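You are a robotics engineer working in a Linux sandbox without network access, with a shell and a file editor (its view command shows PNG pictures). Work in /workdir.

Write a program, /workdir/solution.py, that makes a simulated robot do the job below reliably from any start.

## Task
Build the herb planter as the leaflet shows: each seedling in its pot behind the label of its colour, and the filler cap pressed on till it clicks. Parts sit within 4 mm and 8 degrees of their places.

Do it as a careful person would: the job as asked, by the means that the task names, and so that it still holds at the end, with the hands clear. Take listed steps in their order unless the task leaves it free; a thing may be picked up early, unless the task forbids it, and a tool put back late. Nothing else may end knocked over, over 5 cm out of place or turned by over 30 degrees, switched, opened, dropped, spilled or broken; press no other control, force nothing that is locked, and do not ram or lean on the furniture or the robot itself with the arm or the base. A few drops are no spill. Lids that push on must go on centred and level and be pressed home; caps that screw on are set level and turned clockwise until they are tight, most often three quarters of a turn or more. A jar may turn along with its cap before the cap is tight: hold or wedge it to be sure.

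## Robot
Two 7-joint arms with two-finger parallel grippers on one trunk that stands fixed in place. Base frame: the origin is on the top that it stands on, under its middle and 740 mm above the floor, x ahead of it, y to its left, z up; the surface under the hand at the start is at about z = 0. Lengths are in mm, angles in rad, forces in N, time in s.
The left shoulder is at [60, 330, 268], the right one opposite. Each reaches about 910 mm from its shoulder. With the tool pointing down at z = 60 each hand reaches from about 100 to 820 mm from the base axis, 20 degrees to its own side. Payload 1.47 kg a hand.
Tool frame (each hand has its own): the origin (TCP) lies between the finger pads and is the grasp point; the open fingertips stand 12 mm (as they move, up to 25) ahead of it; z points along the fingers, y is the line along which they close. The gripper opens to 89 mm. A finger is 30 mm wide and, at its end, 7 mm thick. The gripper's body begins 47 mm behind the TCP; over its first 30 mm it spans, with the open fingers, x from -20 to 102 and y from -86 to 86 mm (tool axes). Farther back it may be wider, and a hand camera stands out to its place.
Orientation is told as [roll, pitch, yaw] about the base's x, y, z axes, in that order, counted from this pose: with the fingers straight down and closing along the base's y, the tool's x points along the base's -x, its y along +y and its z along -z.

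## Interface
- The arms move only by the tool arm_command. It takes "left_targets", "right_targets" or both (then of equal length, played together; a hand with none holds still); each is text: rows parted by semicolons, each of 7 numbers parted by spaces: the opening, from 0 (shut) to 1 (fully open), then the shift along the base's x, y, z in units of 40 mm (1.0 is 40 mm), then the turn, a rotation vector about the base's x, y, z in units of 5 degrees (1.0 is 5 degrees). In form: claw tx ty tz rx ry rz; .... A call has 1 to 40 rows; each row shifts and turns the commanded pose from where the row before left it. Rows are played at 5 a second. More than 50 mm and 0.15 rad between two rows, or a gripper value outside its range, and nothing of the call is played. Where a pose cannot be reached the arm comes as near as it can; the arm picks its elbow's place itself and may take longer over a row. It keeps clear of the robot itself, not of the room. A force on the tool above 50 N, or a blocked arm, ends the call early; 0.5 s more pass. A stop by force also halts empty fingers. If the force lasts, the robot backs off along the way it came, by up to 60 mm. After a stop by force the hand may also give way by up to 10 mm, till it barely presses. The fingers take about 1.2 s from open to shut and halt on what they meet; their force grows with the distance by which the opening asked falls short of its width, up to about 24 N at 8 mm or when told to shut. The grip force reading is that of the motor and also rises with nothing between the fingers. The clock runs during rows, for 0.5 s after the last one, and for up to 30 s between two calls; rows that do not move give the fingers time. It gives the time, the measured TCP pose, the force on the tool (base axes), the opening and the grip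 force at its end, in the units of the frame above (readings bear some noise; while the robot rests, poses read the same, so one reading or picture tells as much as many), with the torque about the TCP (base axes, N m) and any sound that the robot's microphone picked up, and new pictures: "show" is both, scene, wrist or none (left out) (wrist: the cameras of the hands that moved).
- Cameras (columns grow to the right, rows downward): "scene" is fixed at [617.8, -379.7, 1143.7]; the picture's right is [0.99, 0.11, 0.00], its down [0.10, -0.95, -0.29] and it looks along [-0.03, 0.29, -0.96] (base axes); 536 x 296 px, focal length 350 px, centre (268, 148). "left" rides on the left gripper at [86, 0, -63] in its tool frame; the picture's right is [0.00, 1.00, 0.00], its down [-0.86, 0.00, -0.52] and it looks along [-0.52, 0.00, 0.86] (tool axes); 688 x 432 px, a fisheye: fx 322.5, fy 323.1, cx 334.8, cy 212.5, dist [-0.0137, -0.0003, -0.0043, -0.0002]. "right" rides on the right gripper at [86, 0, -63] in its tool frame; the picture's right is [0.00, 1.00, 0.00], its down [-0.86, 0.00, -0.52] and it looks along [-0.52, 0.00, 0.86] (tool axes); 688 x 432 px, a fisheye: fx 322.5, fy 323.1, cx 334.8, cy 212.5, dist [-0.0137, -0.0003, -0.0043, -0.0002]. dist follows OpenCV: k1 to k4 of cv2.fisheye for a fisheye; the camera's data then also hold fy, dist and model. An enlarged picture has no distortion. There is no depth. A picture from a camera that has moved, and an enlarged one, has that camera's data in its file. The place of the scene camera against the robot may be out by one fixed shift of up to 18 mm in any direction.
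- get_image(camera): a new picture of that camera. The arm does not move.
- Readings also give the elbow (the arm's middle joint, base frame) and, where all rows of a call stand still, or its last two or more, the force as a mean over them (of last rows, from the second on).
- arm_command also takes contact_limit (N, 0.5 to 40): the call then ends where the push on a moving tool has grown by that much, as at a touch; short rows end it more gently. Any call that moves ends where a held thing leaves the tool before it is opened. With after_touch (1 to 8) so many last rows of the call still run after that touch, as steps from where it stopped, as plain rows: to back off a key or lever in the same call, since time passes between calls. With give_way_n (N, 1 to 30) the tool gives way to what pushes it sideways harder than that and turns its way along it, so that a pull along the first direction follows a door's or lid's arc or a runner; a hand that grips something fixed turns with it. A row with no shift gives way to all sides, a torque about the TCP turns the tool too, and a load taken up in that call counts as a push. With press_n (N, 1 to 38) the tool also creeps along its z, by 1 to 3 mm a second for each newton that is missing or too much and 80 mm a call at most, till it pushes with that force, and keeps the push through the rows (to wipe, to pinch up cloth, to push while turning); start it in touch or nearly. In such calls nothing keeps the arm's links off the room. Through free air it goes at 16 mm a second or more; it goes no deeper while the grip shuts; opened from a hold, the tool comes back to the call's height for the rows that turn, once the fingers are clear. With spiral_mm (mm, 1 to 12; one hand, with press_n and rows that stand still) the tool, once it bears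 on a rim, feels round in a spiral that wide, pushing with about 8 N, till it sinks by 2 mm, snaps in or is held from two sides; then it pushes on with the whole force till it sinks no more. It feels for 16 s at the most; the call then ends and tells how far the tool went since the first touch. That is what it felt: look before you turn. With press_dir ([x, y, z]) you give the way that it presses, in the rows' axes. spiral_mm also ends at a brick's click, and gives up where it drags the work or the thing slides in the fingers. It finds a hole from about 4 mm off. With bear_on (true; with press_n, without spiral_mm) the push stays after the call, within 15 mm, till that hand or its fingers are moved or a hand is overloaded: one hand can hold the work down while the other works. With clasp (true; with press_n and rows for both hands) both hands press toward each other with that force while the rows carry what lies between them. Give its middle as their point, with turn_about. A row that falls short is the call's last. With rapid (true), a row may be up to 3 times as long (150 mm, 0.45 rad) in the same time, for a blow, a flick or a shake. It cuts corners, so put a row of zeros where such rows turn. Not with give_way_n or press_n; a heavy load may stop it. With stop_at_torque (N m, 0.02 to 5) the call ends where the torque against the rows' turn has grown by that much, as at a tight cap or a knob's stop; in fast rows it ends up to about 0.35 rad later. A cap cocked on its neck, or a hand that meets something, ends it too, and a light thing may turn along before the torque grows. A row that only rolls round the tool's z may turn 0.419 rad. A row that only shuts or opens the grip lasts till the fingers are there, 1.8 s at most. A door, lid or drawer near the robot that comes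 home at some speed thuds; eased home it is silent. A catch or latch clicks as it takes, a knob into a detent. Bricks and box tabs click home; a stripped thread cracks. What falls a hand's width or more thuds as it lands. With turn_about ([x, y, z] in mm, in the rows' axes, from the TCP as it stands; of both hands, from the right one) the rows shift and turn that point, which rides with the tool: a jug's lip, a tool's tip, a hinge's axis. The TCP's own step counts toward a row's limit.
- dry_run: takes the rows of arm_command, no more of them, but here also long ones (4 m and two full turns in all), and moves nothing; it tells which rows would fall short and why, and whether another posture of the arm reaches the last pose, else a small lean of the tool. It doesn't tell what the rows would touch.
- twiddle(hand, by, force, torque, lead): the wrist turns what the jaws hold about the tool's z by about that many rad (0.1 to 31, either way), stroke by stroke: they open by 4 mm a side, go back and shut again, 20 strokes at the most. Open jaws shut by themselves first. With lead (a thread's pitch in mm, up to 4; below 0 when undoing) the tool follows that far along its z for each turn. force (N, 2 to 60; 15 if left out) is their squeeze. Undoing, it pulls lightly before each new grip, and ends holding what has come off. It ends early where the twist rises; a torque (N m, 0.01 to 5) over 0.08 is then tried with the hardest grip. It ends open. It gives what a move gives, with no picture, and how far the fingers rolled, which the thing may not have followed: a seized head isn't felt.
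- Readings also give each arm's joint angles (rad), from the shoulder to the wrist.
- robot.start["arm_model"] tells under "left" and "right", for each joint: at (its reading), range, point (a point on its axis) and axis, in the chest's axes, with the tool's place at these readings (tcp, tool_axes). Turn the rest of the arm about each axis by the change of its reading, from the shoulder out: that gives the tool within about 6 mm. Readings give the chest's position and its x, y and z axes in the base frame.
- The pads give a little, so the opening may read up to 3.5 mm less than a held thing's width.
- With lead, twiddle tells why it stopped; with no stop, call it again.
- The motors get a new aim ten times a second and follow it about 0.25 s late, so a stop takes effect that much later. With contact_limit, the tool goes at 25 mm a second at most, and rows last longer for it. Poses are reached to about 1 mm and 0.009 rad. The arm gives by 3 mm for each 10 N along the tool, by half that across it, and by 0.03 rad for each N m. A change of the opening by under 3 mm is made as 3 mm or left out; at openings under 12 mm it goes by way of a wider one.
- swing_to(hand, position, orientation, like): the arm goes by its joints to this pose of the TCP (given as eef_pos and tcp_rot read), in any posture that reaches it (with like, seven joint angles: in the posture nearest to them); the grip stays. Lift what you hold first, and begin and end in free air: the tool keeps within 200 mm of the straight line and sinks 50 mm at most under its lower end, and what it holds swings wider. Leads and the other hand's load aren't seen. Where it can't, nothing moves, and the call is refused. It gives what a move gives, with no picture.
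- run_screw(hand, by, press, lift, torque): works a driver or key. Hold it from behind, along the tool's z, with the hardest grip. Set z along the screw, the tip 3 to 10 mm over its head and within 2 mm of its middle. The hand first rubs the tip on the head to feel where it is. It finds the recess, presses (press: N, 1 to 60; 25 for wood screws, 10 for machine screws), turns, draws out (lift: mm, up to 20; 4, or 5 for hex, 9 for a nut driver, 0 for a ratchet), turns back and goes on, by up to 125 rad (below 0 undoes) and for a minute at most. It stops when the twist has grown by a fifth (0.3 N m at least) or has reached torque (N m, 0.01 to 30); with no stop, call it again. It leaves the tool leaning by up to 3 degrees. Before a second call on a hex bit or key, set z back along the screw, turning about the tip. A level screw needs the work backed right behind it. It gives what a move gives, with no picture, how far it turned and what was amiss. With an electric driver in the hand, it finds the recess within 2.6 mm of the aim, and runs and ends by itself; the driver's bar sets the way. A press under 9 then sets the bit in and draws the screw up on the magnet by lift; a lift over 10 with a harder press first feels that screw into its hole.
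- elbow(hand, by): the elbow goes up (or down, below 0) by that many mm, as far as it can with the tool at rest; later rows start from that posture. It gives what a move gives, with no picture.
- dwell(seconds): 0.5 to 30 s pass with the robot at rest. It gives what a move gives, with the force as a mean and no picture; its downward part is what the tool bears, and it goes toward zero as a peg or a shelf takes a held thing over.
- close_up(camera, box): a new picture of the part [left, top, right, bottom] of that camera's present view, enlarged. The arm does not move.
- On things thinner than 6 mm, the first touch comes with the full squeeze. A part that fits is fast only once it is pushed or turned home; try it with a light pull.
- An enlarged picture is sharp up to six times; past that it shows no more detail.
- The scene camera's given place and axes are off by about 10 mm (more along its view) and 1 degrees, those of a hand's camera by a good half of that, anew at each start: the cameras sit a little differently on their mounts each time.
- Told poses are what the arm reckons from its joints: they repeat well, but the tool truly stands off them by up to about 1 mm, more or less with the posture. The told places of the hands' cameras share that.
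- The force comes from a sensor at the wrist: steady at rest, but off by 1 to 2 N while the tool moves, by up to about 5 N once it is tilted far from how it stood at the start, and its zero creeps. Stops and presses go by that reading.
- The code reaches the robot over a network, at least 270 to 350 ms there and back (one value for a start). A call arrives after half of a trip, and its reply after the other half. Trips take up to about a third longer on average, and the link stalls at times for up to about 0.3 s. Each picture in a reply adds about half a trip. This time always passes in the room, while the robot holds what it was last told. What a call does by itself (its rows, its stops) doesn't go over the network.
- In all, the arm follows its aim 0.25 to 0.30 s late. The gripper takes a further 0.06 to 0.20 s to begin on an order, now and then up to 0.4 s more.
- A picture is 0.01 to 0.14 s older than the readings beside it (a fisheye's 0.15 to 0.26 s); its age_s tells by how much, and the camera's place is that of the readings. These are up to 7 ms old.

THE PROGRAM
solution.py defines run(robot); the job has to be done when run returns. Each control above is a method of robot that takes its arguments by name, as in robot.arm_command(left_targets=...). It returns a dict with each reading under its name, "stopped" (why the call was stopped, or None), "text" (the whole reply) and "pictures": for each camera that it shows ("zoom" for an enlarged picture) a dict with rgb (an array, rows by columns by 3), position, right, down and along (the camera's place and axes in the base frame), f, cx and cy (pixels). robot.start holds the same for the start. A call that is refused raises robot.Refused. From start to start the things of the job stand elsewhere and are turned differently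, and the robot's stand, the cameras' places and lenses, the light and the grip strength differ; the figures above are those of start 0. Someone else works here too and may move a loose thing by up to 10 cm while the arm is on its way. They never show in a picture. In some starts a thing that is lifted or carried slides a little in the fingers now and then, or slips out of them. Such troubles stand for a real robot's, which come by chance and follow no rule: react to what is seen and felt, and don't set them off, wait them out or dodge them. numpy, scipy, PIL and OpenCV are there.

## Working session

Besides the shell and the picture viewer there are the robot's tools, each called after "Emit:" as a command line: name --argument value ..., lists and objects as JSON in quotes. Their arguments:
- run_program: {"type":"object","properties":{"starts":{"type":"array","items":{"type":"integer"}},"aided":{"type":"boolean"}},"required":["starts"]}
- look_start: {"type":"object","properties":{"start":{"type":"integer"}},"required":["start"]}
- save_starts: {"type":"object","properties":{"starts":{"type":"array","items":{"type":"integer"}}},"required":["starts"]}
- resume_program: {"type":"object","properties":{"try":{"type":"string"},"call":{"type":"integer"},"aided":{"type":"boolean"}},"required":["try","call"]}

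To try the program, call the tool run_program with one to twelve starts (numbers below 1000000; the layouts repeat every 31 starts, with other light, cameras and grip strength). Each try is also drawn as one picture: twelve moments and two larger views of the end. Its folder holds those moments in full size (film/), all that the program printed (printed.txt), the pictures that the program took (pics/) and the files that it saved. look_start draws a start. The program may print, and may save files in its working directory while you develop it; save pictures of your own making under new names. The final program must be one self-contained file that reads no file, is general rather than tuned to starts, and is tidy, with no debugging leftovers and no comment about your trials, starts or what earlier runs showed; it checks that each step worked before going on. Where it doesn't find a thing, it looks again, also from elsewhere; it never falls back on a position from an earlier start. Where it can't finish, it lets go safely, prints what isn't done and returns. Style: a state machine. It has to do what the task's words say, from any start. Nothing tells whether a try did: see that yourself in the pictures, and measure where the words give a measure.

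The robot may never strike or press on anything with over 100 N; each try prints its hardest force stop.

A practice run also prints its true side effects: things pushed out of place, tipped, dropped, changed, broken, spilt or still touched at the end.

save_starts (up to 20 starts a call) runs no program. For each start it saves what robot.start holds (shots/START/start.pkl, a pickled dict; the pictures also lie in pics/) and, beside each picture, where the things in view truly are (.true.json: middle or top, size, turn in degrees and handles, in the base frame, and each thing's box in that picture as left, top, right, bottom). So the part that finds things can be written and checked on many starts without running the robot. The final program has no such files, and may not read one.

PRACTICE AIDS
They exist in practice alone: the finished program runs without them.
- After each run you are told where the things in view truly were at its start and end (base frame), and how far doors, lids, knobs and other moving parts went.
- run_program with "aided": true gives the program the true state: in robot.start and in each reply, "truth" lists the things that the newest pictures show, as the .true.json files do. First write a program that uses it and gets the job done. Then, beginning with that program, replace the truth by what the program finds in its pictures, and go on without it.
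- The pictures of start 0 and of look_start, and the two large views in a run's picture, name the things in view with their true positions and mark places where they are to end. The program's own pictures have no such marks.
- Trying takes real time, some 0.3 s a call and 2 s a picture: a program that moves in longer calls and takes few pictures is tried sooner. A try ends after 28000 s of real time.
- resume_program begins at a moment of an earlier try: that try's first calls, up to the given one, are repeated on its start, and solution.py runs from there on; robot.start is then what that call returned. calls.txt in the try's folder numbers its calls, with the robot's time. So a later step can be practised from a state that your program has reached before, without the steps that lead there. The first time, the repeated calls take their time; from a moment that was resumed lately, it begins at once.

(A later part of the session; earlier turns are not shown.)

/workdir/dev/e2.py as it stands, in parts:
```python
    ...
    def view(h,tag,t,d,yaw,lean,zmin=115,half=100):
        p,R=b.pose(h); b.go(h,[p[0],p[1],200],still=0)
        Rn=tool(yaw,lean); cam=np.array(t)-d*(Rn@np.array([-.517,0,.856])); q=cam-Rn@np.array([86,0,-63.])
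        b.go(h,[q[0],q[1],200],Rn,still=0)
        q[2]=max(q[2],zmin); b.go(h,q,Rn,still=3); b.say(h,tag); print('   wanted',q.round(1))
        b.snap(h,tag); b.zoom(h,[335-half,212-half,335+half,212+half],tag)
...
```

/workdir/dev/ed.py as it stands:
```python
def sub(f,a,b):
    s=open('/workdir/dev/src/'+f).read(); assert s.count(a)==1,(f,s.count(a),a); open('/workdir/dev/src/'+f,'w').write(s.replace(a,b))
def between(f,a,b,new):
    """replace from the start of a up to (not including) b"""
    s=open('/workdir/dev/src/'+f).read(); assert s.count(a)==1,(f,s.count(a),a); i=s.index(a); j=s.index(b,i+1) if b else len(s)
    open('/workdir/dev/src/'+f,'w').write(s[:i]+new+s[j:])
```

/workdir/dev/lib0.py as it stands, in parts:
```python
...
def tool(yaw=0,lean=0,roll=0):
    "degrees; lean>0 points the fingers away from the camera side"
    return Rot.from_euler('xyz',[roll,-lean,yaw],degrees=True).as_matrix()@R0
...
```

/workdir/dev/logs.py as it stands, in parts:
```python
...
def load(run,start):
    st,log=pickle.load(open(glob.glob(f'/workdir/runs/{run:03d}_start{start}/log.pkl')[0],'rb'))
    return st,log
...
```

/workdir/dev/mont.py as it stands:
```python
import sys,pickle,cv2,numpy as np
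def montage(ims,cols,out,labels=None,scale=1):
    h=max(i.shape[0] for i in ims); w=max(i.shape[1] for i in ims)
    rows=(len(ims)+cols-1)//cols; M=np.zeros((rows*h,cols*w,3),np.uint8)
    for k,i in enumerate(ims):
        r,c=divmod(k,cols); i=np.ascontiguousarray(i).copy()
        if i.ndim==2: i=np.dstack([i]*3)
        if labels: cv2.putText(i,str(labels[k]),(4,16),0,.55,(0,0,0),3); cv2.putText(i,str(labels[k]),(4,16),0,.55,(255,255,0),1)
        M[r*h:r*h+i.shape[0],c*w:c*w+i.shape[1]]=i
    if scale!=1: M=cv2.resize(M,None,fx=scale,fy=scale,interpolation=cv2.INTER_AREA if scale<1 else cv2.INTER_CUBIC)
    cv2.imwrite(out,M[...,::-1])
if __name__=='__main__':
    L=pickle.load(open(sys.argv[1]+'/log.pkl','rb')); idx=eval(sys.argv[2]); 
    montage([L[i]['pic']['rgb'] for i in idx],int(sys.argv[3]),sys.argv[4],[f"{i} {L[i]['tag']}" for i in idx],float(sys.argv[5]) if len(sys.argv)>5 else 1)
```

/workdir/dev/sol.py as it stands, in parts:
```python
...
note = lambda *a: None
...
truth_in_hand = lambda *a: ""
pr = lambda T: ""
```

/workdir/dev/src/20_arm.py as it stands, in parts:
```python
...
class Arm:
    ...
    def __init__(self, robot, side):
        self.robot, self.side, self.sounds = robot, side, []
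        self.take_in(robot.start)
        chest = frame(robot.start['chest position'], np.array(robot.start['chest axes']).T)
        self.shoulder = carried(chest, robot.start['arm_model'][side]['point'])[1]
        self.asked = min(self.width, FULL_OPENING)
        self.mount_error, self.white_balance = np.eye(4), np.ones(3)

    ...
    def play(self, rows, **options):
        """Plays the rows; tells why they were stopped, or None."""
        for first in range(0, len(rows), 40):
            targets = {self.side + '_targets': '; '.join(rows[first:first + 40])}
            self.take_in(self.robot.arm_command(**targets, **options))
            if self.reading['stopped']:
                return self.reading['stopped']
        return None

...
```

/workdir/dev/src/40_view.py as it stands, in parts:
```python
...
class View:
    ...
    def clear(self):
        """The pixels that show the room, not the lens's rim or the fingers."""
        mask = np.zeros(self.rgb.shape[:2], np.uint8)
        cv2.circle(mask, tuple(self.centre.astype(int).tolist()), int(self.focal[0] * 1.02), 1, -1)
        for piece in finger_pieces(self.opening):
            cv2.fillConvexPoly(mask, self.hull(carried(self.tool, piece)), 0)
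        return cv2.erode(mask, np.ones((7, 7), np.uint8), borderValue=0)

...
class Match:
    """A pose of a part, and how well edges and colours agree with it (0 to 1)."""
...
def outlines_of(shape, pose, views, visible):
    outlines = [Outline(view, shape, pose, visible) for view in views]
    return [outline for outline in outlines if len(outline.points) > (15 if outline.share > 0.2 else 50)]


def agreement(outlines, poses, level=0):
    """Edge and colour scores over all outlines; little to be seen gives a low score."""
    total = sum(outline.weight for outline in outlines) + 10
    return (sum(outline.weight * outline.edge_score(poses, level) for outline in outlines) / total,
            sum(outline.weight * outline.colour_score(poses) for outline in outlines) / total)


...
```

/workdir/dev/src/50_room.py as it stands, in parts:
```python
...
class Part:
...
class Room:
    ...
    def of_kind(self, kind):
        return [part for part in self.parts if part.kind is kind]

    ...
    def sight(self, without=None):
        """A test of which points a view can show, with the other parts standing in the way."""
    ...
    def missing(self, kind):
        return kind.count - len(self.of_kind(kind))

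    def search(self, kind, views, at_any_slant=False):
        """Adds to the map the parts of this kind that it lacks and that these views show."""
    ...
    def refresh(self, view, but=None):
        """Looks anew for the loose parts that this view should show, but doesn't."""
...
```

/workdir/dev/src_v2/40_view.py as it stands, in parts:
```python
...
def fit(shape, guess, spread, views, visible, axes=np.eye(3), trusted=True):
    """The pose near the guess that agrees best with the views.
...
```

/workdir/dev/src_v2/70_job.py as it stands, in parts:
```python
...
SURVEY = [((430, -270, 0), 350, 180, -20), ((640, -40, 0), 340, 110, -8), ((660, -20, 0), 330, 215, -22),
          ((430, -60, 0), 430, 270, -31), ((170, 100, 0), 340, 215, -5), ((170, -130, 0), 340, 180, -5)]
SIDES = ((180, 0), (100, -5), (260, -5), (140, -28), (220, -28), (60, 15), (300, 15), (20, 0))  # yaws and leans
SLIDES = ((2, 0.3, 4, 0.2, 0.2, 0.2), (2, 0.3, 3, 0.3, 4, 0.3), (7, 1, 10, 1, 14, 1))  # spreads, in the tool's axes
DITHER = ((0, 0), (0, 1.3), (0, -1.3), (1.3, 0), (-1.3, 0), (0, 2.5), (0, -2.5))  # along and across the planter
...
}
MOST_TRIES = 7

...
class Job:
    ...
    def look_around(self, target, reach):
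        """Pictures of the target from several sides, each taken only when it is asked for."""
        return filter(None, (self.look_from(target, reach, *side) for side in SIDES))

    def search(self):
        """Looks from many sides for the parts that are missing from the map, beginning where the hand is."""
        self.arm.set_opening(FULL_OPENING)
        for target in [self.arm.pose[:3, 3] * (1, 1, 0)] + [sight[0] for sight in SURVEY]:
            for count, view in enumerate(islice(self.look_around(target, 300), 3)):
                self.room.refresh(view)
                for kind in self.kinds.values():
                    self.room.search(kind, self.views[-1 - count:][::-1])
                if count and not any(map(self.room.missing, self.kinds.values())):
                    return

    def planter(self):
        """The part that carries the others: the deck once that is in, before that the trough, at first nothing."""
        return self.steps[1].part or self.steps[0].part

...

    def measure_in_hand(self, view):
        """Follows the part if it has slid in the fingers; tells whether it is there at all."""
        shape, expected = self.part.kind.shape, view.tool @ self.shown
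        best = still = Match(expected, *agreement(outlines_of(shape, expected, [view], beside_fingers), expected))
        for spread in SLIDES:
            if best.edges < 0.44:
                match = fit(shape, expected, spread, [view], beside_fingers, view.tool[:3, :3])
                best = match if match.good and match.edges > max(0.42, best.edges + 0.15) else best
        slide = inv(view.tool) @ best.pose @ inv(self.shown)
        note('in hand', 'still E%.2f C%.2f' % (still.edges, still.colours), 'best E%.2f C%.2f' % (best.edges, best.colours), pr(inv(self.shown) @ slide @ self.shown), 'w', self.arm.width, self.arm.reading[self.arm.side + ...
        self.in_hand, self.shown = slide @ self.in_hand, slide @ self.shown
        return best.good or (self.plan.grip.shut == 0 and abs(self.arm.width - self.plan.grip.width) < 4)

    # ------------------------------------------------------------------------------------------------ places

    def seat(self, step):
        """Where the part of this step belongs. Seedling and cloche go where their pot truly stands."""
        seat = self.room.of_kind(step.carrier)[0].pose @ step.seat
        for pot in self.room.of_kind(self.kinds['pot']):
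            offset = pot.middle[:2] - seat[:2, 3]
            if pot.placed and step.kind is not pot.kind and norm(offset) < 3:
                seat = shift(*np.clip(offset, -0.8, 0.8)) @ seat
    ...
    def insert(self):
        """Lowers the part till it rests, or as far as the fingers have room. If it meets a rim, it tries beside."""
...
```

```bash
cd /workdir/dev && cat src/50_room.py; cat harness.py off.py mk.sh tr.sh ed.py
```

```text
# ---------------------------------------------------------------------------------------------------- the room

MAP_CORNER, MAP_SIZE = np.array([-100, -560]), (1050, 1000)  # the area within the arms' reach, in cells of 1 mm
BOARD_TOP, TALL = 10.0, 330.0


class Heights:
    """How high things stand over each place of the table."""

    def __init__(self, grid):
        self.grid = grid

    @staticmethod
    def cells(points):
        index = np.clip(points[..., :2] - MAP_CORNER, 0, np.array(MAP_SIZE) - 1).astype(int)
        return index[..., 0], index[..., 1]

    def grown(self, margin):
        disc = cv2.getStructuringElement(cv2.MORPH_ELLIPSE, (2 * margin + 1,) * 2)
        return Heights(cv2.dilate(self.grid, disc))

    def gaps(self, points):
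        """How far each point is above what stands under it."""
        return points[..., 2] - self.grid[self.cells(points)]


@dataclass(eq=False)
class Part:
    kind: Kind
    pose: np.ndarray
    score: float = 1.0
    placed: bool = False

    @property
    def middle(self):
        return carried(self.pose, [self.kind.shape.size * (0, 0, 0.5)])[0]

    @property
    def lowest(self):
        return carried(self.pose, self.kind.shape.bulk(3000))[:, 2].min()

    def overlaps(self, other):
        return norm(self.middle - other.middle) < 0.7 * self.kind.shape.size[:2].max()

    def covers(self, view, pixel):
        """Whether the part shows its colour at this pixel."""
        hull = view.hull(carried(self.pose, self.kind.shape.skin[self.kind.mark]))
        return cv2.pointPolygonTest(hull, pixel.tolist(), True) > -3


def beside_fingers(view, points):
    return view.read(view.clear, view.project(points)) > 0


def in_the_open(view, points):
    return view.read(view.beyond_load, view.project(points)) > 0


class Room:
    """What the pictures have shown of the table and the parts on it."""

    def __init__(self, arm, idle_arm):
        self.parts, self.idle_arm = [], idle_arm.shoulder[:2]
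        self.lost = []      # parts that aren't where they were last seen
        self.phantoms = []  # sightings that turned out to be nothing
        self.fixed = np.zeros(MAP_SIZE, np.float32)
        for place, radius in (((0, 0), 45), (arm.shoulder[:2], 55), (self.idle_arm, 55)):
            self.mark(place, radius, TALL)

    def mark(self, place, radius, height):
        """Notes something round that stays where it is."""
        cv2.circle(self.fixed, tuple(int(c) for c in (place - MAP_CORNER)[::-1]), radius, height, -1)

    def of_kind(self, kind):
        return [part for part in self.parts if part.kind is kind]

    def heights(self, without=None, glass=True):
        grid = self.fixed.copy()
        for part in self.parts:
            if part is not without:
                surface = part.kind.shape.surface
                points = carried(part.pose, surface[glass | (surface[:, 3] >= OPAQUE), :3])
                np.maximum.at(grid, Heights.cells(points), points[:, 2].astype(np.float32))
        return Heights(grid)

    def sight(self, without=None):
        """A test of which points a view can show, with the other parts standing in the way."""
        heights, steps = self.heights(without, glass=False), np.arange(2.0, 130, 2.5)[:, None]

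        def visible(view, points):
            rays = (view.eye - points) / norm(view.eye - points, axis=1, keepdims=True)
            marched = points[:, None] + rays[:, None] * steps
            hidden = (heights.gaps(marched) < -1) & (heights.grid[Heights.cells(marched)] > 0)
            return in_the_open(view, points) & ~hidden.any(axis=1)

        return visible

    @staticmethod
    def ground_picture(views, measure, cell, height=0):
        """The mean over the views of some measure of their pixels, laid on a level plane."""
        x, y = np.indices(np.array(MAP_SIZE) // cell) * cell + MAP_CORNER[:, None, None]
        ground, total, weights = np.dstack([x, y, 0 * x + height]), 0, 1e-6
        for view in views:
            pixels = view.project(ground)
            weight = view.read(view.clear, pixels) * np.maximum(view.eye[2] / norm(ground - view.eye, axis=2) - 0.4, 0)
            total, weights = total + weight * view.read(measure(view), pixels), weights + weight
        return total / weights

    def find_deck(self, shape, views, height, tilts, cell=3):
        """The best match for the deck, tried both ways round where its bright plate fits the table's picture best."""
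        bright = self.ground_picture(views, lambda view: view.rgb.min(axis=2), cell, height + DECK_TOP)
        plate = np.pad(shape.cells[2:-2:cell, 2:-2:cell, 4] > 0, 4).astype(np.float32)
        side, guesses, visible = int(norm(bright.shape)), [], self.sight()
        grain = np.random.default_rng(0).normal(0, 8, (side, side))  # keeps blank areas from matching
        for yaw in range(0, 360, 5):
            corner = shift(*MAP_CORNER + np.array(MAP_SIZE) / 2) @ spin(z=yaw) @ shift(*[-side * cell / 2] * 2)
            turned = affine_transform(bright, corner[:2, :2], (corner[:2, 3] - MAP_CORNER) / cell, (side, side), order=1)
            likeness = cv2.matchTemplate((turned + grain).astype(np.float32), plate, cv2.TM_CCOEFF_NORMED)
            index = np.unravel_index(likeness.argmax(), likeness.shape)
            guesses.append((likeness.max(), corner @ shift(*(index + np.array(plate.shape) / 2) * cell, height)))
        pose = max(guesses, key=lambda guess: guess[0])[1]
        seen_in = best_views(shape, pose, views, visible, count=2)
        return max((fit(shape, pose @ spin(z=turn) @ spin(x=tilt), (6, 6, 8, 4, 3, 3), [view], visible)
                    for turn, tilt, view in product((0, 180), tilts, seen_in)), key=lambda match: match.edges)

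    def find_mat(self, views, cell=3):
        """The pose of the green work mat, or None."""
        mask = (self.ground_picture(views, lambda view: view.colours['mat'], cell) > 0.5).astype(np.uint8)
        cells = np.argwhere(cv2.morphologyEx(mask, cv2.MORPH_OPEN, np.ones((9, 9), np.uint8)))
        if len(cells) * cell ** 2 < 150 ** 2:
            return None
        middle, sides, yaw = cv2.minAreaRect((cells * cell + MAP_CORNER).astype(np.float32))
        return shift(*middle) @ spin(z=(yaw + 90 * (sides[0] < sides[1]) + 90) % 180 - 90)

    def find_stand(self, views, mat, cell=5):
        """Marks large pale things, such as the leaflet's stand, as tall; wood and board are warmer in colour."""
        def paleness(view):
            balanced = cv2.GaussianBlur(view.rgb, (0, 0), 1.5) * view.arm.white_balance
            return 1 - (balanced[..., 0] - balanced[..., 2]) / np.maximum(balanced.max(axis=2), 1)

        mask = (self.ground_picture(views, paleness, cell) > 0.885).astype(np.uint8)
        mask = cv2.morphologyEx(mask, cv2.MORPH_OPEN, np.ones((3, 3), np.uint8))
        known = [mat[:2, 3]] + [part.middle[:2] for part in self.parts]
        for contour in cv2.findContours(mask, cv2.RETR_EXTERNAL, cv2.CHAIN_APPROX_SIMPLE)[0]:
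            hull = cv2.convexHull(contour) * cell
            outside = [cv2.pointPolygonTest(hull, (place - MAP_CORNER)[::-1].tolist(), False) < 0 for place in known]
            if cv2.contourArea(hull) > 200 ** 2 and all(outside):
                cv2.fillConvexPoly(self.fixed, hull, TALL)

    def over_deck(self, spot):
        """The deck, if this spot is on it or close beside it."""
        for part in self.parts:
            if part.kind.name == 'deck' and (abs(carried(inv(part.pose), [spot])[0, :2]) < (190, 110)).all():
                return part
        return None

    def strange(self, view, colour):
        """A mask of the pixels that show this colour where no part of the map should."""
        rows, columns = np.array(view.rgb.shape[:2]) // 3 + 1
        nearest = np.full((rows, columns), 9999)  # twice the distance of what is seen there, odd if of another colour
        for part in self.parts if any(colour in part.kind.shape.skin for part in self.parts) else ():
            surface = part.kind.shape.surface[:int(200 * part.kind.shape.size[0])]
            surface = surface[surface[:, 3] >= OPAQUE]
            points = carried(part.pose, surface[:, :3])
            column, row = np.clip(view.project(points) / 3, 0, (columns - 1, rows - 1)).astype(int).T
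            depth = norm(points - view.eye, axis=1).astype(int)
            np.minimum.at(nearest, (row, column), 2 * depth + (surface[:, 3] != MATERIALS.index(colour)))
        known = np.kron(nearest % 2 == 0, np.ones((3, 3), np.uint8))[:view.rgb.shape[0], :view.rgb.shape[1]]
        return (view.colours[colour] > 0.5) * view.beyond_load * (1 - cv2.dilate(known, np.ones((5, 5), np.uint8)))

    def resting(self, kind, view, pixel):
        """Guesses for a part that shows its colour at this pixel, and rests on table, board or deck as such parts do."""
        deck, mark = self.over_deck(view.point_at(pixel, 40)), kind.shape.skin[kind.mark]
        supports = [BOARD_TOP / 2] + ([deck.pose[2, 3] + DECK_TOP] if deck else [])
        for support, rest in product(supports, kind.rests):
            anchor = carried(rest.pose, mark).mean(axis=0)
            yield replace(rest, pose=shift(*view.point_at(pixel, support + anchor[2]) - anchor) @ rest.pose)

    @staticmethod
    def leaning(kind, view, pixel, masks):
        """Guesses at any slant for a part that shows its colour at this pixel, where other views show it too."""
        ray, mark = view.point_at(pixel, np.arange(2, 150, 2)), kind.shape.skin[kind.mark]
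        votes = sum((other.read(mask, other.project(ray)) for other, mask in masks.items() if other is not view), 0 * ray[:, 0])
        votes = gaussian_filter1d(votes, np.ptp(mark, axis=0).max() / 6, mode='constant')
        for rest in kind.slants if votes.max() > 0.25 else ():
            pose = shift(*ray[votes.argmax()] - carried(rest.pose, mark).mean(axis=0)) @ rest.pose
            if carried(pose, kind.shape.bulk(200))[:, 2].min() > -8:
                yield replace(rest, pose=pose)

    @staticmethod
    def identify(kind, guesses, area, sifting, views, visible):
        """The best match from these guesses. They are sifted in a few views; the first shows a patch of that area."""
        view, mark, sifted = sifting[0], kind.shape.skin[kind.mark], []
        for guess in guesses:
            if 0.2 < area / (cv2.contourArea(view.hull(carried(guess.pose, mark))) + 1) < 2.0:
                edges, colours = agreement(outlines_of(kind.shape, guess.pose, sifting, in_the_open), guess.pose, 1)
                sifted.append((edges + colours / 2 - 3 * guess.doubt, guess))
        best = Match(np.eye(4))
        for rank, (promise, guess) in enumerate(sorted(sifted, key=lambda entry: -entry[0])[:2 + 2 * len(sifting)]):
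            if promise < 0.08 or (rank >= len(sifting) and best.score < 0.2):
                break
            seen_in = best_views(kind.shape, guess.pose, views, visible, view)
            match = fit(kind.shape, guess.pose, guess.spread, seen_in, visible, trusted=False)
            best = max(best, replace(match, doubt=guess.doubt), key=lambda m: m.score)
        return best

    def sightings(self, kind, views, wanted, at_any_slant=False):
        """The parts of this kind that show as patches of their colour in these views, and that the map lacks."""
        visible, found = self.sight(), []
        masks = {view: self.strange(view, kind.mark) for view in views}
        for view, (pixel, area) in [(view, blob) for view in views for blob in blobs(masks[view])]:
            sure, spot = [part for part in found if part.score > SURE], view.point_at(pixel, 30)
            within = (spot[:2] > MAP_CORNER + 90).all() and (spot[:2] < MAP_CORNER + MAP_SIZE - 50).all()
            if len(sure) >= wanted or not within or any(part.covers(view, pixel) for part in sure):
                continue
            match = self.identify(kind, self.resting(kind, view, pixel), area, [view], views, visible)
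            if at_any_slant and match.score < SURE + 0.1:
                sifting = [view] + [other for other in views if other is not view][:2]
                slanted = self.identify(kind, self.leaning(kind, view, pixel, masks), area, sifting, views, visible)
                match = max(match, slanted, key=lambda m: m.score)
            part = Part(kind, match.pose, match.score)
            rivals = [other for other in found if other.overlaps(part)]
            if match.telling and self.has_room_for(part) and all(other.score < part.score for other in rivals):
                found = [other for other in found if other not in rivals] + [part]
        note('search', kind.name, wanted, len(views), [(p.middle.round(), round(tilt_of(p.pose)), round(p.score, 2)) for p in found])
        return sorted(found, key=lambda part: -part.score)[:wanted]

    def missing(self, kind):
        return kind.count - len(self.of_kind(kind))

    def search(self, kind, views, at_any_slant=False):
        """Adds to the map the parts of this kind that it lacks and that these views show."""
        if self.missing(kind) and kind.name == 'deck':
            ways = [(18, (0,))] + [(height, range(-24, 25, 12)) for height in (25, 45)] * at_any_slant
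            match = max((self.find_deck(kind.shape, views, *way) for way in ways), key=lambda m: m.edges)
            note('deck', pr(match.pose), round(match.edges, 2))
            self.parts += [Part(kind, match.pose)] * int(match.edges > 0.5)
        elif self.missing(kind):
            self.parts += self.sightings(kind, views, self.missing(kind), at_any_slant)

    def strike_off(self, part):
        """Takes a part off the map, to be looked for anew. If it was never seen plainly, it may have been nothing."""
        self.parts.remove(part)
        (self.lost if part.score > SURE else self.phantoms).append(part)

    def has_room_for(self, part):
        others = self.parts + self.phantoms * (part.score < SURE)
        taken = any(other.kind is part.kind and other.overlaps(part) for other in others)
        return not taken and self.fixed[Heights.cells(part.middle)] < TALL

    def measure(self, part, views, spread, guess=None):
        return fit(part.kind.shape, part.pose if guess is None else guess, spread, views, self.sight(without=part))

    def locate(self, part, views):
        """Measures a loose part. A small one that is nearly level on table or board is taken to stand flat on it."""
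        free, flats = self.measure(part, views, (2.5, 2.5, 2, 2.5, 2.5, 2)), []
        pose = part.pose if tilt_of(part.pose) < 7 else free.pose
        sight = Part(part.kind, pose).middle - views[-1].eye
        for height in (0, BOARD_TOP) if part.kind.shape.size[0] < 100 and tilt_of(pose) < 7 else ():
            step = height - pose[2, 3]
            if abs(step) < 14:
                guess = levelled(shift(*sight * step / sight[2]) @ pose, height)
                flats.append(self.measure(part, views, (2.5, 2.5, 0.4, 0.1, 0.1, 2), guess))
                flats[-1].doubt += 0.008 * max(0, abs(step) - 2)
        flat = max(flats, key=lambda match: match.score, default=free)
        note('free', pr(free.pose), round(free.score, 2), 'flat', [(round(m.pose[2, 3]), round(m.score, 2)) for m in flats])
        return flat if flat.score > free.score - (0.14 if flat.edges > 0.5 else 0.08) else free

    def move(self, part, pose):
        """Updates a part's pose; the parts of the planter move together."""
        change = pose @ inv(part.pose)
        for other in self.parts:
            if other is part or (part.placed and other.placed):
                other.pose = change @ other.pose

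    def refresh(self, view, but=None):
        """Looks anew for the loose parts that this view should show, but doesn't."""
        for part in [part for part in self.parts if not part.placed and part is not but]:
            outline = Outline(view, part.kind.shape, part.pose, in_the_open)
            if outline.share < 0.7 or outline.scale < 0.8 or self.shows(outline, part):
                continue
            outline = Outline(view, part.kind.shape, part.pose, self.sight(without=part))
            if outline.share > 0.7 and part.kind.mark in outline.skin and not self.shows(outline, part):
                note('gone', part.kind.name, part.middle.round(), outline.edge_score(part.pose, 1), outline.colour_score(part.pose))
                self.strike_off(part)
                self.search(part.kind, [view])

    @staticmethod
    def shows(outline, part):
        return outline.edge_score(part.pose, 1) + outline.colour_score(part.pose) > 0.5


def best_views(shape, pose, views, visible, first=None, count=3):
    """The few views that show most of a shape at this pose."""
    def worth(view):
        points = carried(pose, shape.bulk(60) + (0, 0, 1))
        return np.inf if view is first else visible(view, points).mean() ** 2 * view.scale_at(points[0])

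    return sorted(views, key=worth, reverse=True)[:count]



# ---- development harness (not part of the final program)
import pickle as _pickle, traceback as _tb, time as _time
class _Proxy:
    def __init__(s, robot):
        s._r = robot; s.start = robot.start; s.Refused = robot.Refused; s.log = []; s.truth = robot.start.get('truth'); s.clock = 0
    def __getattr__(s, name):
        def call(**k):
            try: r = getattr(s._r, name)(**k)
            except s._r.Refused as e:
                s.log.append((name, k, {'refused': str(e)})); print('   refused', name, str(e)[:150]); raise
            q = dict(r)
            if q.get('pictures'):
                q['pictures'] = {c: dict(p, rgb=cv2.imencode('.png', p['rgb'])[1]) for c, p in q['pictures'].items()}
            if r.get('truth') is not None and r.get('pictures'): s.truth = r['truth']
            s.clock = r.get('clock', s.clock)
            s.log.append((name, k, q)); return r
        return call
_run = run
def run(robot):
    import builtins
    p = _Proxy(robot); globals()['PROXY'] = p; t0 = _time.process_time()
    trace = open('trace.txt', 'w')
    def note(*a):
        builtins.print('[%3d %4.0fs p%d]' % (len(p.log), p.clock, sum(1 for l in p.log if l[2].get('pictures'))), *a, file=trace, flush=True)
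    def both(*a):
        note(*a); builtins.print(*a)
    globals()['note'] = note; globals()['print'] = both
    np.set_printoptions(suppress=True, precision=2, linewidth=160)
    try: _run(p)
    except Exception: both(_tb.format_exc())
    finally:
        both('calls', len(p.log), 'clock', p.clock, 'cpu', round(_time.process_time() - t0))
        _pickle.dump((dict(robot.start), p.log), open('log.pkl', 'wb'))
def pr(T):
    return '(%.1f %.1f %.1f) r(%.1f %.1f %.1f)' % (*T[:3, 3], *Rotation.from_matrix(T[:3, :3]).as_euler('xyz', degrees=True))
_NAME = {'basil seedling':'green seedling','perilla seedling':'purple seedling','marjoram seedling':'yellow seedling','basil label':'green label','perilla label':'purple label','marjoram label':'yellow label','pot':'pot','cloche':'cloche','gauge':'gauge','cap':'cap','trough':'trough','deck':'deck'}
def truth_of(part):
    T = [t for t in (PROXY.truth or []) if any(k in t['name'] and v == part.kind.name for k, v in _NAME.items())]
    if not T: return ''
    t = min(T, key=lambda t: norm(part.middle - t['centre'])); return 'truth %s yaw %s tilt %s' % (t['centre'], t['yaw'], t['tilt'])
def truth_in_hand(job, view):
    T = [t for t in (PROXY.truth or []) if any(k in t['name'] and v == job.part.kind.name for k, v in _NAME.items())]
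    if not T: return ''
    P = view.tool @ job.in_hand; mid = carried(P, [job.part.kind.shape.size * (0, 0, 0.5)])[0]
    t = min(T, key=lambda t: norm(mid - t['centre'])); return 'TRUE-est %s tilt %s/%.0f' % (((t['centre'] - mid) @ view.tool[:3, :3]).round(1), t['tilt'], tilt_of(P))
from logs import *
import sol; from sol import *
import time
np.set_printoptions(suppress=True,precision=2,linewidth=170)
class FakeRobot:
    def __init__(s,st): s.start=st
def views_of(run,start):
    st,P=pics(run,start); arms={h:Arm(FakeRobot(st),h) for h in('left','right')}; V=[]
    for p in P:
        a=arms[p['cam']]; a.take_in(p['rd']); v=View(a,p['pic']); v.truth=p['truth']; V.append(v)
    return arms,V
def draw(view,items,visible=None):
    im=view.rgb.copy(); visible=visible or (lambda v,P:v.read(v.clear,v.project(P))>0)
    im=cv2.resize(im,None,fx=2,fy=2,interpolation=cv2.INTER_CUBIC)
    for shape,pose in items:
        o=Outline(view,shape,pose,visible)
        for u in view.project(carried(pose,o.points)): cv2.circle(im,(int(round(u[0]*2+.5)),int(round(u[1]*2+.5))),0,(255,0,255),-1)
    return im
def pr(T):
    return '(%.1f %.1f %.1f) r(%.1f %.1f %.1f)'%(*T[:3,3],*Rotation.from_matrix(T[:3,:3]).as_euler('xyz',degrees=True))
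SETS=[(7,0),(7,14),(8,2),(8,5),(8,7),(8,8),(8,10),(8,16)]
vis=lambda v,P:v.read(v.clear,v.project(P))>0
def fresh(v):
    for k in('clear','beyond_load','colours','edge_maps'): v.__dict__.pop(k,None)
def calibrated(run,start,D=[None],n=11):
    D[0]=D[0] or deck_shape()
    arms,V=views_of(run,start); C=V[:n]
    ms=[fit(D[0],shift(430,41,24),(6,6,6,1,1,2),[v],vis) for v in C]
    ok=[m.good and Outline(v,D[0],m.pose,vis).share>.5 for v,m in zip(C,ms)]
    C=[v for v,o in zip(C,ok) if o]
    m=calibrate(arms["right"],D[0],dict(zip(C,[m.pose for m,o in zip(ms,ok) if o])),vis)
    px=np.vstack([v.read(v.rgb,v.project(carried(m.pose,Outline(v,D[0],m.pose,vis).skin['white']))) for v in C]).astype(float)
    px=px[(px.max(1)<245)&(px.min(1)>150)]; w=np.median(px/px.mean(1,keepdims=True),0); arms['right'].white_balance=1/w
    for v in V: fresh(v)
    m.used=C
    return arms,V,m
def truths(V):
    T={}
    for v in V:
        for t in v.truth: T[(t['name'],tuple(t['centre']))]=t
    return list(T.values())
NAME={'basil seedling':'green seedling','perilla seedling':'purple seedling','marjoram seedling':'yellow seedling','basil label':'green label','perilla label':'purple label','marjoram label':'yellow label','pot':'pot','cloche':'cloche','gauge':'gauge','cap':'cap','trough':'trough','deck':'deck'}
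def kname(t):
    k=[v for k,v in NAME.items() if k in t['name']]; return k[0] if k else None
def err(part,T):
    c=[t for t in T if kname(t)==part.kind.name]
    if not c: return None,None
    t=min(c,key=lambda t:norm(part.middle-t['centre'])); return part.middle-t['centre'],t
#!/bin/bash
cd /workdir/dev; cat src/*.py > sol.py
if [ "$1" = dev ]; then cat sol.py $2 harness.py > ../solution.py; fi
if [ "$1" = final ]; then grep -v '^ *note(' sol.py > ../solution.py; fi
printf '\nnote = lambda *a: None\ntruth_of = lambda p: ""\ntruth_in_hand = lambda *a: ""\npr = lambda T: ""\n' >> sol.py
#!/bin/bash
# tr.sh run start from to
f=$(printf '/workdir/runs/%03d_start%s/trace.txt' $1 $2)
awk -v a="$3" -v b="$4" '$0~a{f=1} f&&b!=""&&$0~b{exit} f' $f | grep -v '\] > ' | sed 's/np.float64//g; s/stopped in row \([0-9]*\) (right hand): /row \1 /' | cut -c1-${W:-200}
def sub(f,a,b):
    s=open('/workdir/dev/src/'+f).read(); assert s.count(a)==1,(f,s.count(a),a); open('/workdir/dev/src/'+f,'w').write(s.replace(a,b))
def between(f,a,b,new):
    """replace from the start of a up to (not including) b"""
    s=open('/workdir/dev/src/'+f).read(); assert s.count(a)==1,(f,s.count(a),a); i=s.index(a); j=s.index(b,i+1) if b else len(s)
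    open('/workdir/dev/src/'+f,'w').write(s[:i]+new+s[j:])
```

```bash
cd /workdir/dev && cat logs.py slips.py d8.py; python3 - <<'E'
import pickle,glob,collections,re
C=collections.Counter(); H=collections.Counter()
for f in sorted(glob.glob('/workdir/runs/01[2-5]_start*/log.pkl')):
    st,log=pickle.load(open(f,'rb'))
    for n,k,r in log:
        if r.get('stopped'): C[re.sub(r'[-\d.]+','#',r['stopped'])[:230]]+=1
        if r.get('heard'): H[str(r['heard'])]+=1
for k,v in C.most_common(): print(v,k)
for k,v in H.most_common(): print(v,k)
E
ls /workdir/runs | tail -12; nproc; free -g
```

```text
import pickle,glob,cv2,numpy as np,sys
sys.path.insert(0,'/workdir/dev')
from mont import montage
def load(run,start):
    st,log=pickle.load(open(glob.glob(f'/workdir/runs/{run:03d}_start{start}/log.pkl')[0],'rb'))
    return st,log
def decode(p): return dict(p,rgb=cv2.imdecode(p['rgb'],1))
def pics(run,start):
    st,log=load(run,start); out=[]; rd=st
    for i,(n,k,r) in enumerate(log):
        if 'clock' in r and 'right_eef_pos' in r: rd=r
        for c,p in (r.get('pictures') or {}).items(): out.append(dict(call=i,cam=c,pic=decode(p),rd=rd,truth=r.get('truth')))
    return st,out
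if __name__=='__main__':
    st,P=pics(int(sys.argv[1]),int(sys.argv[2])); idx=eval(sys.argv[3])
    montage([P[i]['pic']['rgb'] for i in idx],int(sys.argv[4]),'/tmp/m1.png',list(idx),float(sys.argv[5]) if len(sys.argv)>5 else 1)
from off import *
import re
for d in sorted(glob.glob('/workdir/runs/*_start*')):
    run,start=map(int,re.search(r'(\d+)_start(\d+)',d).groups())
    if run<int(sys.argv[1]): continue
    try: tr=open(d+'/trace.txt').read().split('\n'); st,log=load(run,start)
    except Exception: continue
    P=[(c,p,r.get('truth')) for n,k,r in log for c,p in (r.get('pictures') or {}).items()]
    kind=ref=None; n=0; worst=0
    for l in tr:
        m=re.match(r'\[ *(\d+) +\d+s p(\d+)\] (.*)',l)
        if not m: continue
        p=int(m[2])-1; t=m[3]
        if t.startswith('plan ') or t.startswith('detour'): kind=re.match(r'(?:plan|detour)(?: left| right)? ([a-z ]+?) (\[|cost)',t)[1]
        if t.startswith(('in hand','held')):
            c,pic,truth=P[p]; tool=frame(pic['position'],np.array([pic['right'],pic['down'],pic['along']]).T)@inv(CAMERA_MOUNT)
            T=[x for x in truth or [] if kname(x)==kind]
            if not T:
                if truth: print('  ',run,start,kind,'p',p,'not in view',t[:120])
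                continue
            x=min(T,key=lambda x:norm(x['centre']-tool[:3,3])); c=carried(inv(tool),[x['centre']])[0]
            if t.startswith('held'): ref=c; continue
            if ref is None: continue
            n+=1; dd=norm(c-ref)
            if dd>2.2: print('  ',run,start,kind,'p',p,'moved',(c-ref).round(1),'tilt',x['tilt'],t[8:110]); ref=c
    print(run,start,n,'pictures in hand')
from off import *
import re
# knob HSV in the pictures where a cloche is held or looked at
for run,start in ((13,0),(13,7),(13,14),(10,2),(10,11)):
    tr=open(glob.glob(f'/workdir/runs/{run:03d}_start{start}/trace.txt')[0]).read()
    arms,V=views_of(run,start)
    m=re.search(r'calibrated.*mount \((\S+) (\S+) (\S+)\) r\((\S+) (\S+) (\S+)\) \[(.*?)\]',tr)
    if not m: continue
    g=[float(x) for x in m.groups()[:6]]
    arms['right'].mount_error=frame(g[:3],Rotation.from_euler('xyz',g[3:],degrees=True).as_matrix()); wb=arms['right'].white_balance=np.array([float(x) for x in m[7].split()])
    sh=cloche_shape(); out=[]
    for i,v in enumerate(V):
        if v.arm.side!='right': continue
        for t in v.truth or []:
            if 'cloche' in t['name'] and t['tilt']<3 and norm(v.eye-t['centre'])<170:
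                P=carried(shift(*t['centre'])@shift(z=-40),sh.skin['teal']); ok=beside_fingers(v,P)
                if ok.mean()<.3: continue
                px=v.read(v.rgb,v.project(P[ok]))*wb/255; hsv=cv2.cvtColor(np.median(px,0)[None,None].astype(np.float32),cv2.COLOR_RGB2HSV)[0,0]
                out.append((i,*hsv,v.read(v.colours['teal'],v.project(P[ok])).mean()))
    out=np.array(out); print(run,start,wb); print(out[np.argsort(out[:,4])][:6].round(2))
103 stopped in row # (right hand): the force on the tool changed by as much as was asked; the commanded pose now lies on the row's line, as far along as the tool got
18 stopped in row # (right hand): the held thing left the tool; the commanded pose is now the measured one
3 snap
2 thud
011_start14
012_start14
013_start0
013_start14
013_start7
014_start14
015_start1
015_start14
015_start3
015_start4
015_start5
015_start6
2
               total        used        free      shared  buff/cache   available
Mem:               3           0           3           0           0           3
Swap:              0           0           0
```

```bash
cd /workdir/dev && python3 - <<'E'
from ed import *
f='20_arm.py'
sub(f,"""        self.robot, self.side, self.sounds = robot, side, []
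""","""        self.robot, self.side, self.sounds = robot, side, []
        self.slipped = False  # whether a move has ended because the held thing left the fingers
""")
sub(f,"""            if self.reading['stopped']:
                return""","""            if self.reading['stopped']:
                self.slipped |= 'left the tool' in self.reading['stopped']
                return""")

f='50_room.py'
sub(f,"""    def heights(self, without=None, glass=True):""","""    def loose(self, kind):
        return [part for part in self.of_kind(kind) if not part.placed]

    def heights(self, without=None, glass=True):""")

f='70_job.py'
sub(f,"(7, 1, 10, 1, 14, 1))","(4, 1, 5, 1, 10, 1))")
sub(f,"MOST_TRIES = 7","MOST_TRIES = 12")
between(f,"    def search(self):","    def planter(self):",'''    def search(self, kinds):
        """Looks from many sides till no part of these kinds is missing, beginning where parts were last seen."""
        room = self.room
        targets = [part.middle * (1, 1, 0) for part in room.lost if room.missing(part.kind)]
        for reach, target in product((300, 390), targets + [sight[0] for sight in SURVEY]):
            views, sides = [], self.look_around(target, reach)
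            while any(map(room.missing, kinds)) and len(views) < 4 and (view := next(sides, None)):
                views.insert(0, view)
                room.refresh(view)
                for kind in self.kinds.values() if len(views) > 1 else ():
                    room.search(kind, views, at_any_slant=True)
        room.lost.clear()

''')
between(f,"    def measure_in_hand(self, view):","    # ------------------------------------------------------------------------------------------------ places",'''    def measure_in_hand(self, view):
        """Follows the part if it has slid in the fingers; tells whether it is there at all."""
        grip, shape, expected = self.plan.grip, self.part.kind.shape, view.tool @ self.shown
        felt = abs(self.arm.width - grip.width + 1) < 4 and self.arm.squeeze > (0.45 if grip.shut else 10)
        note('feel', self.arm.width, self.arm.squeeze, 'SLIPPED' * self.arm.slipped)
        if self.arm.slipped or not (felt or grip.shut):
            return False
        best = still = Match(expected, *agreement(outlines_of(shape, expected, [view], beside_fingers), expected))
        for spread in SLIDES:
            if best.edges < 0.44:
                match = fit(shape, expected, spread, [view], beside_fingers, view.tool[:3, :3])
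                near = norm(Part(self.part.kind, match.pose).middle - Part(self.part.kind, expected).middle) < 9
                best = match if near and match.good and match.edges > max(0.42, best.edges + 0.15) else best
        slide = inv(view.tool) @ best.pose @ inv(self.shown)
        note('in hand', 'still E%.2f C%.2f' % (still.edges, still.colours), 'best E%.2f C%.2f' % (best.edges, best.colours), pr(inv(self.shown) @ slide @ self.shown), truth_in_hand(self, view), 'SLID' * (best is not still))
        self.in_hand, self.shown = slide @ self.in_hand, slide @ self.shown
        return felt or best.good

''')
open('/tmp/x','w').write('')
E
grep -n "spots\|self.arm.force" src/70_job.py
```

```text
34:        self.spots = []             # flat places from which a part has been taken
76:        note('descend', round(depth, 1), 'left', round(self.arm.pose[2, 3] - end[2, 3], 1), 'F', self.arm.force, (stopped or '')[:70], self.arm.reading.get('heard'))
288:        upright = [spot for spot in self.spots if heights.gaps(carried(spot, part.kind.shape.bulk(300))).min() > -1]
338:        note('shut', self.arm.width, self.arm.reading[self.arm.side + '_grip_force'], 'F', self.arm.force, 'off', self.arm.pose[:3, 3] - take[:3, 3])
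353:            self.spots.append(frame(part.pose[:3, 3]))
484:                note('press', force, self.arm.pose[:3, 3] - touch[:3, 3], self.arm.force, self.arm.sounds)
```

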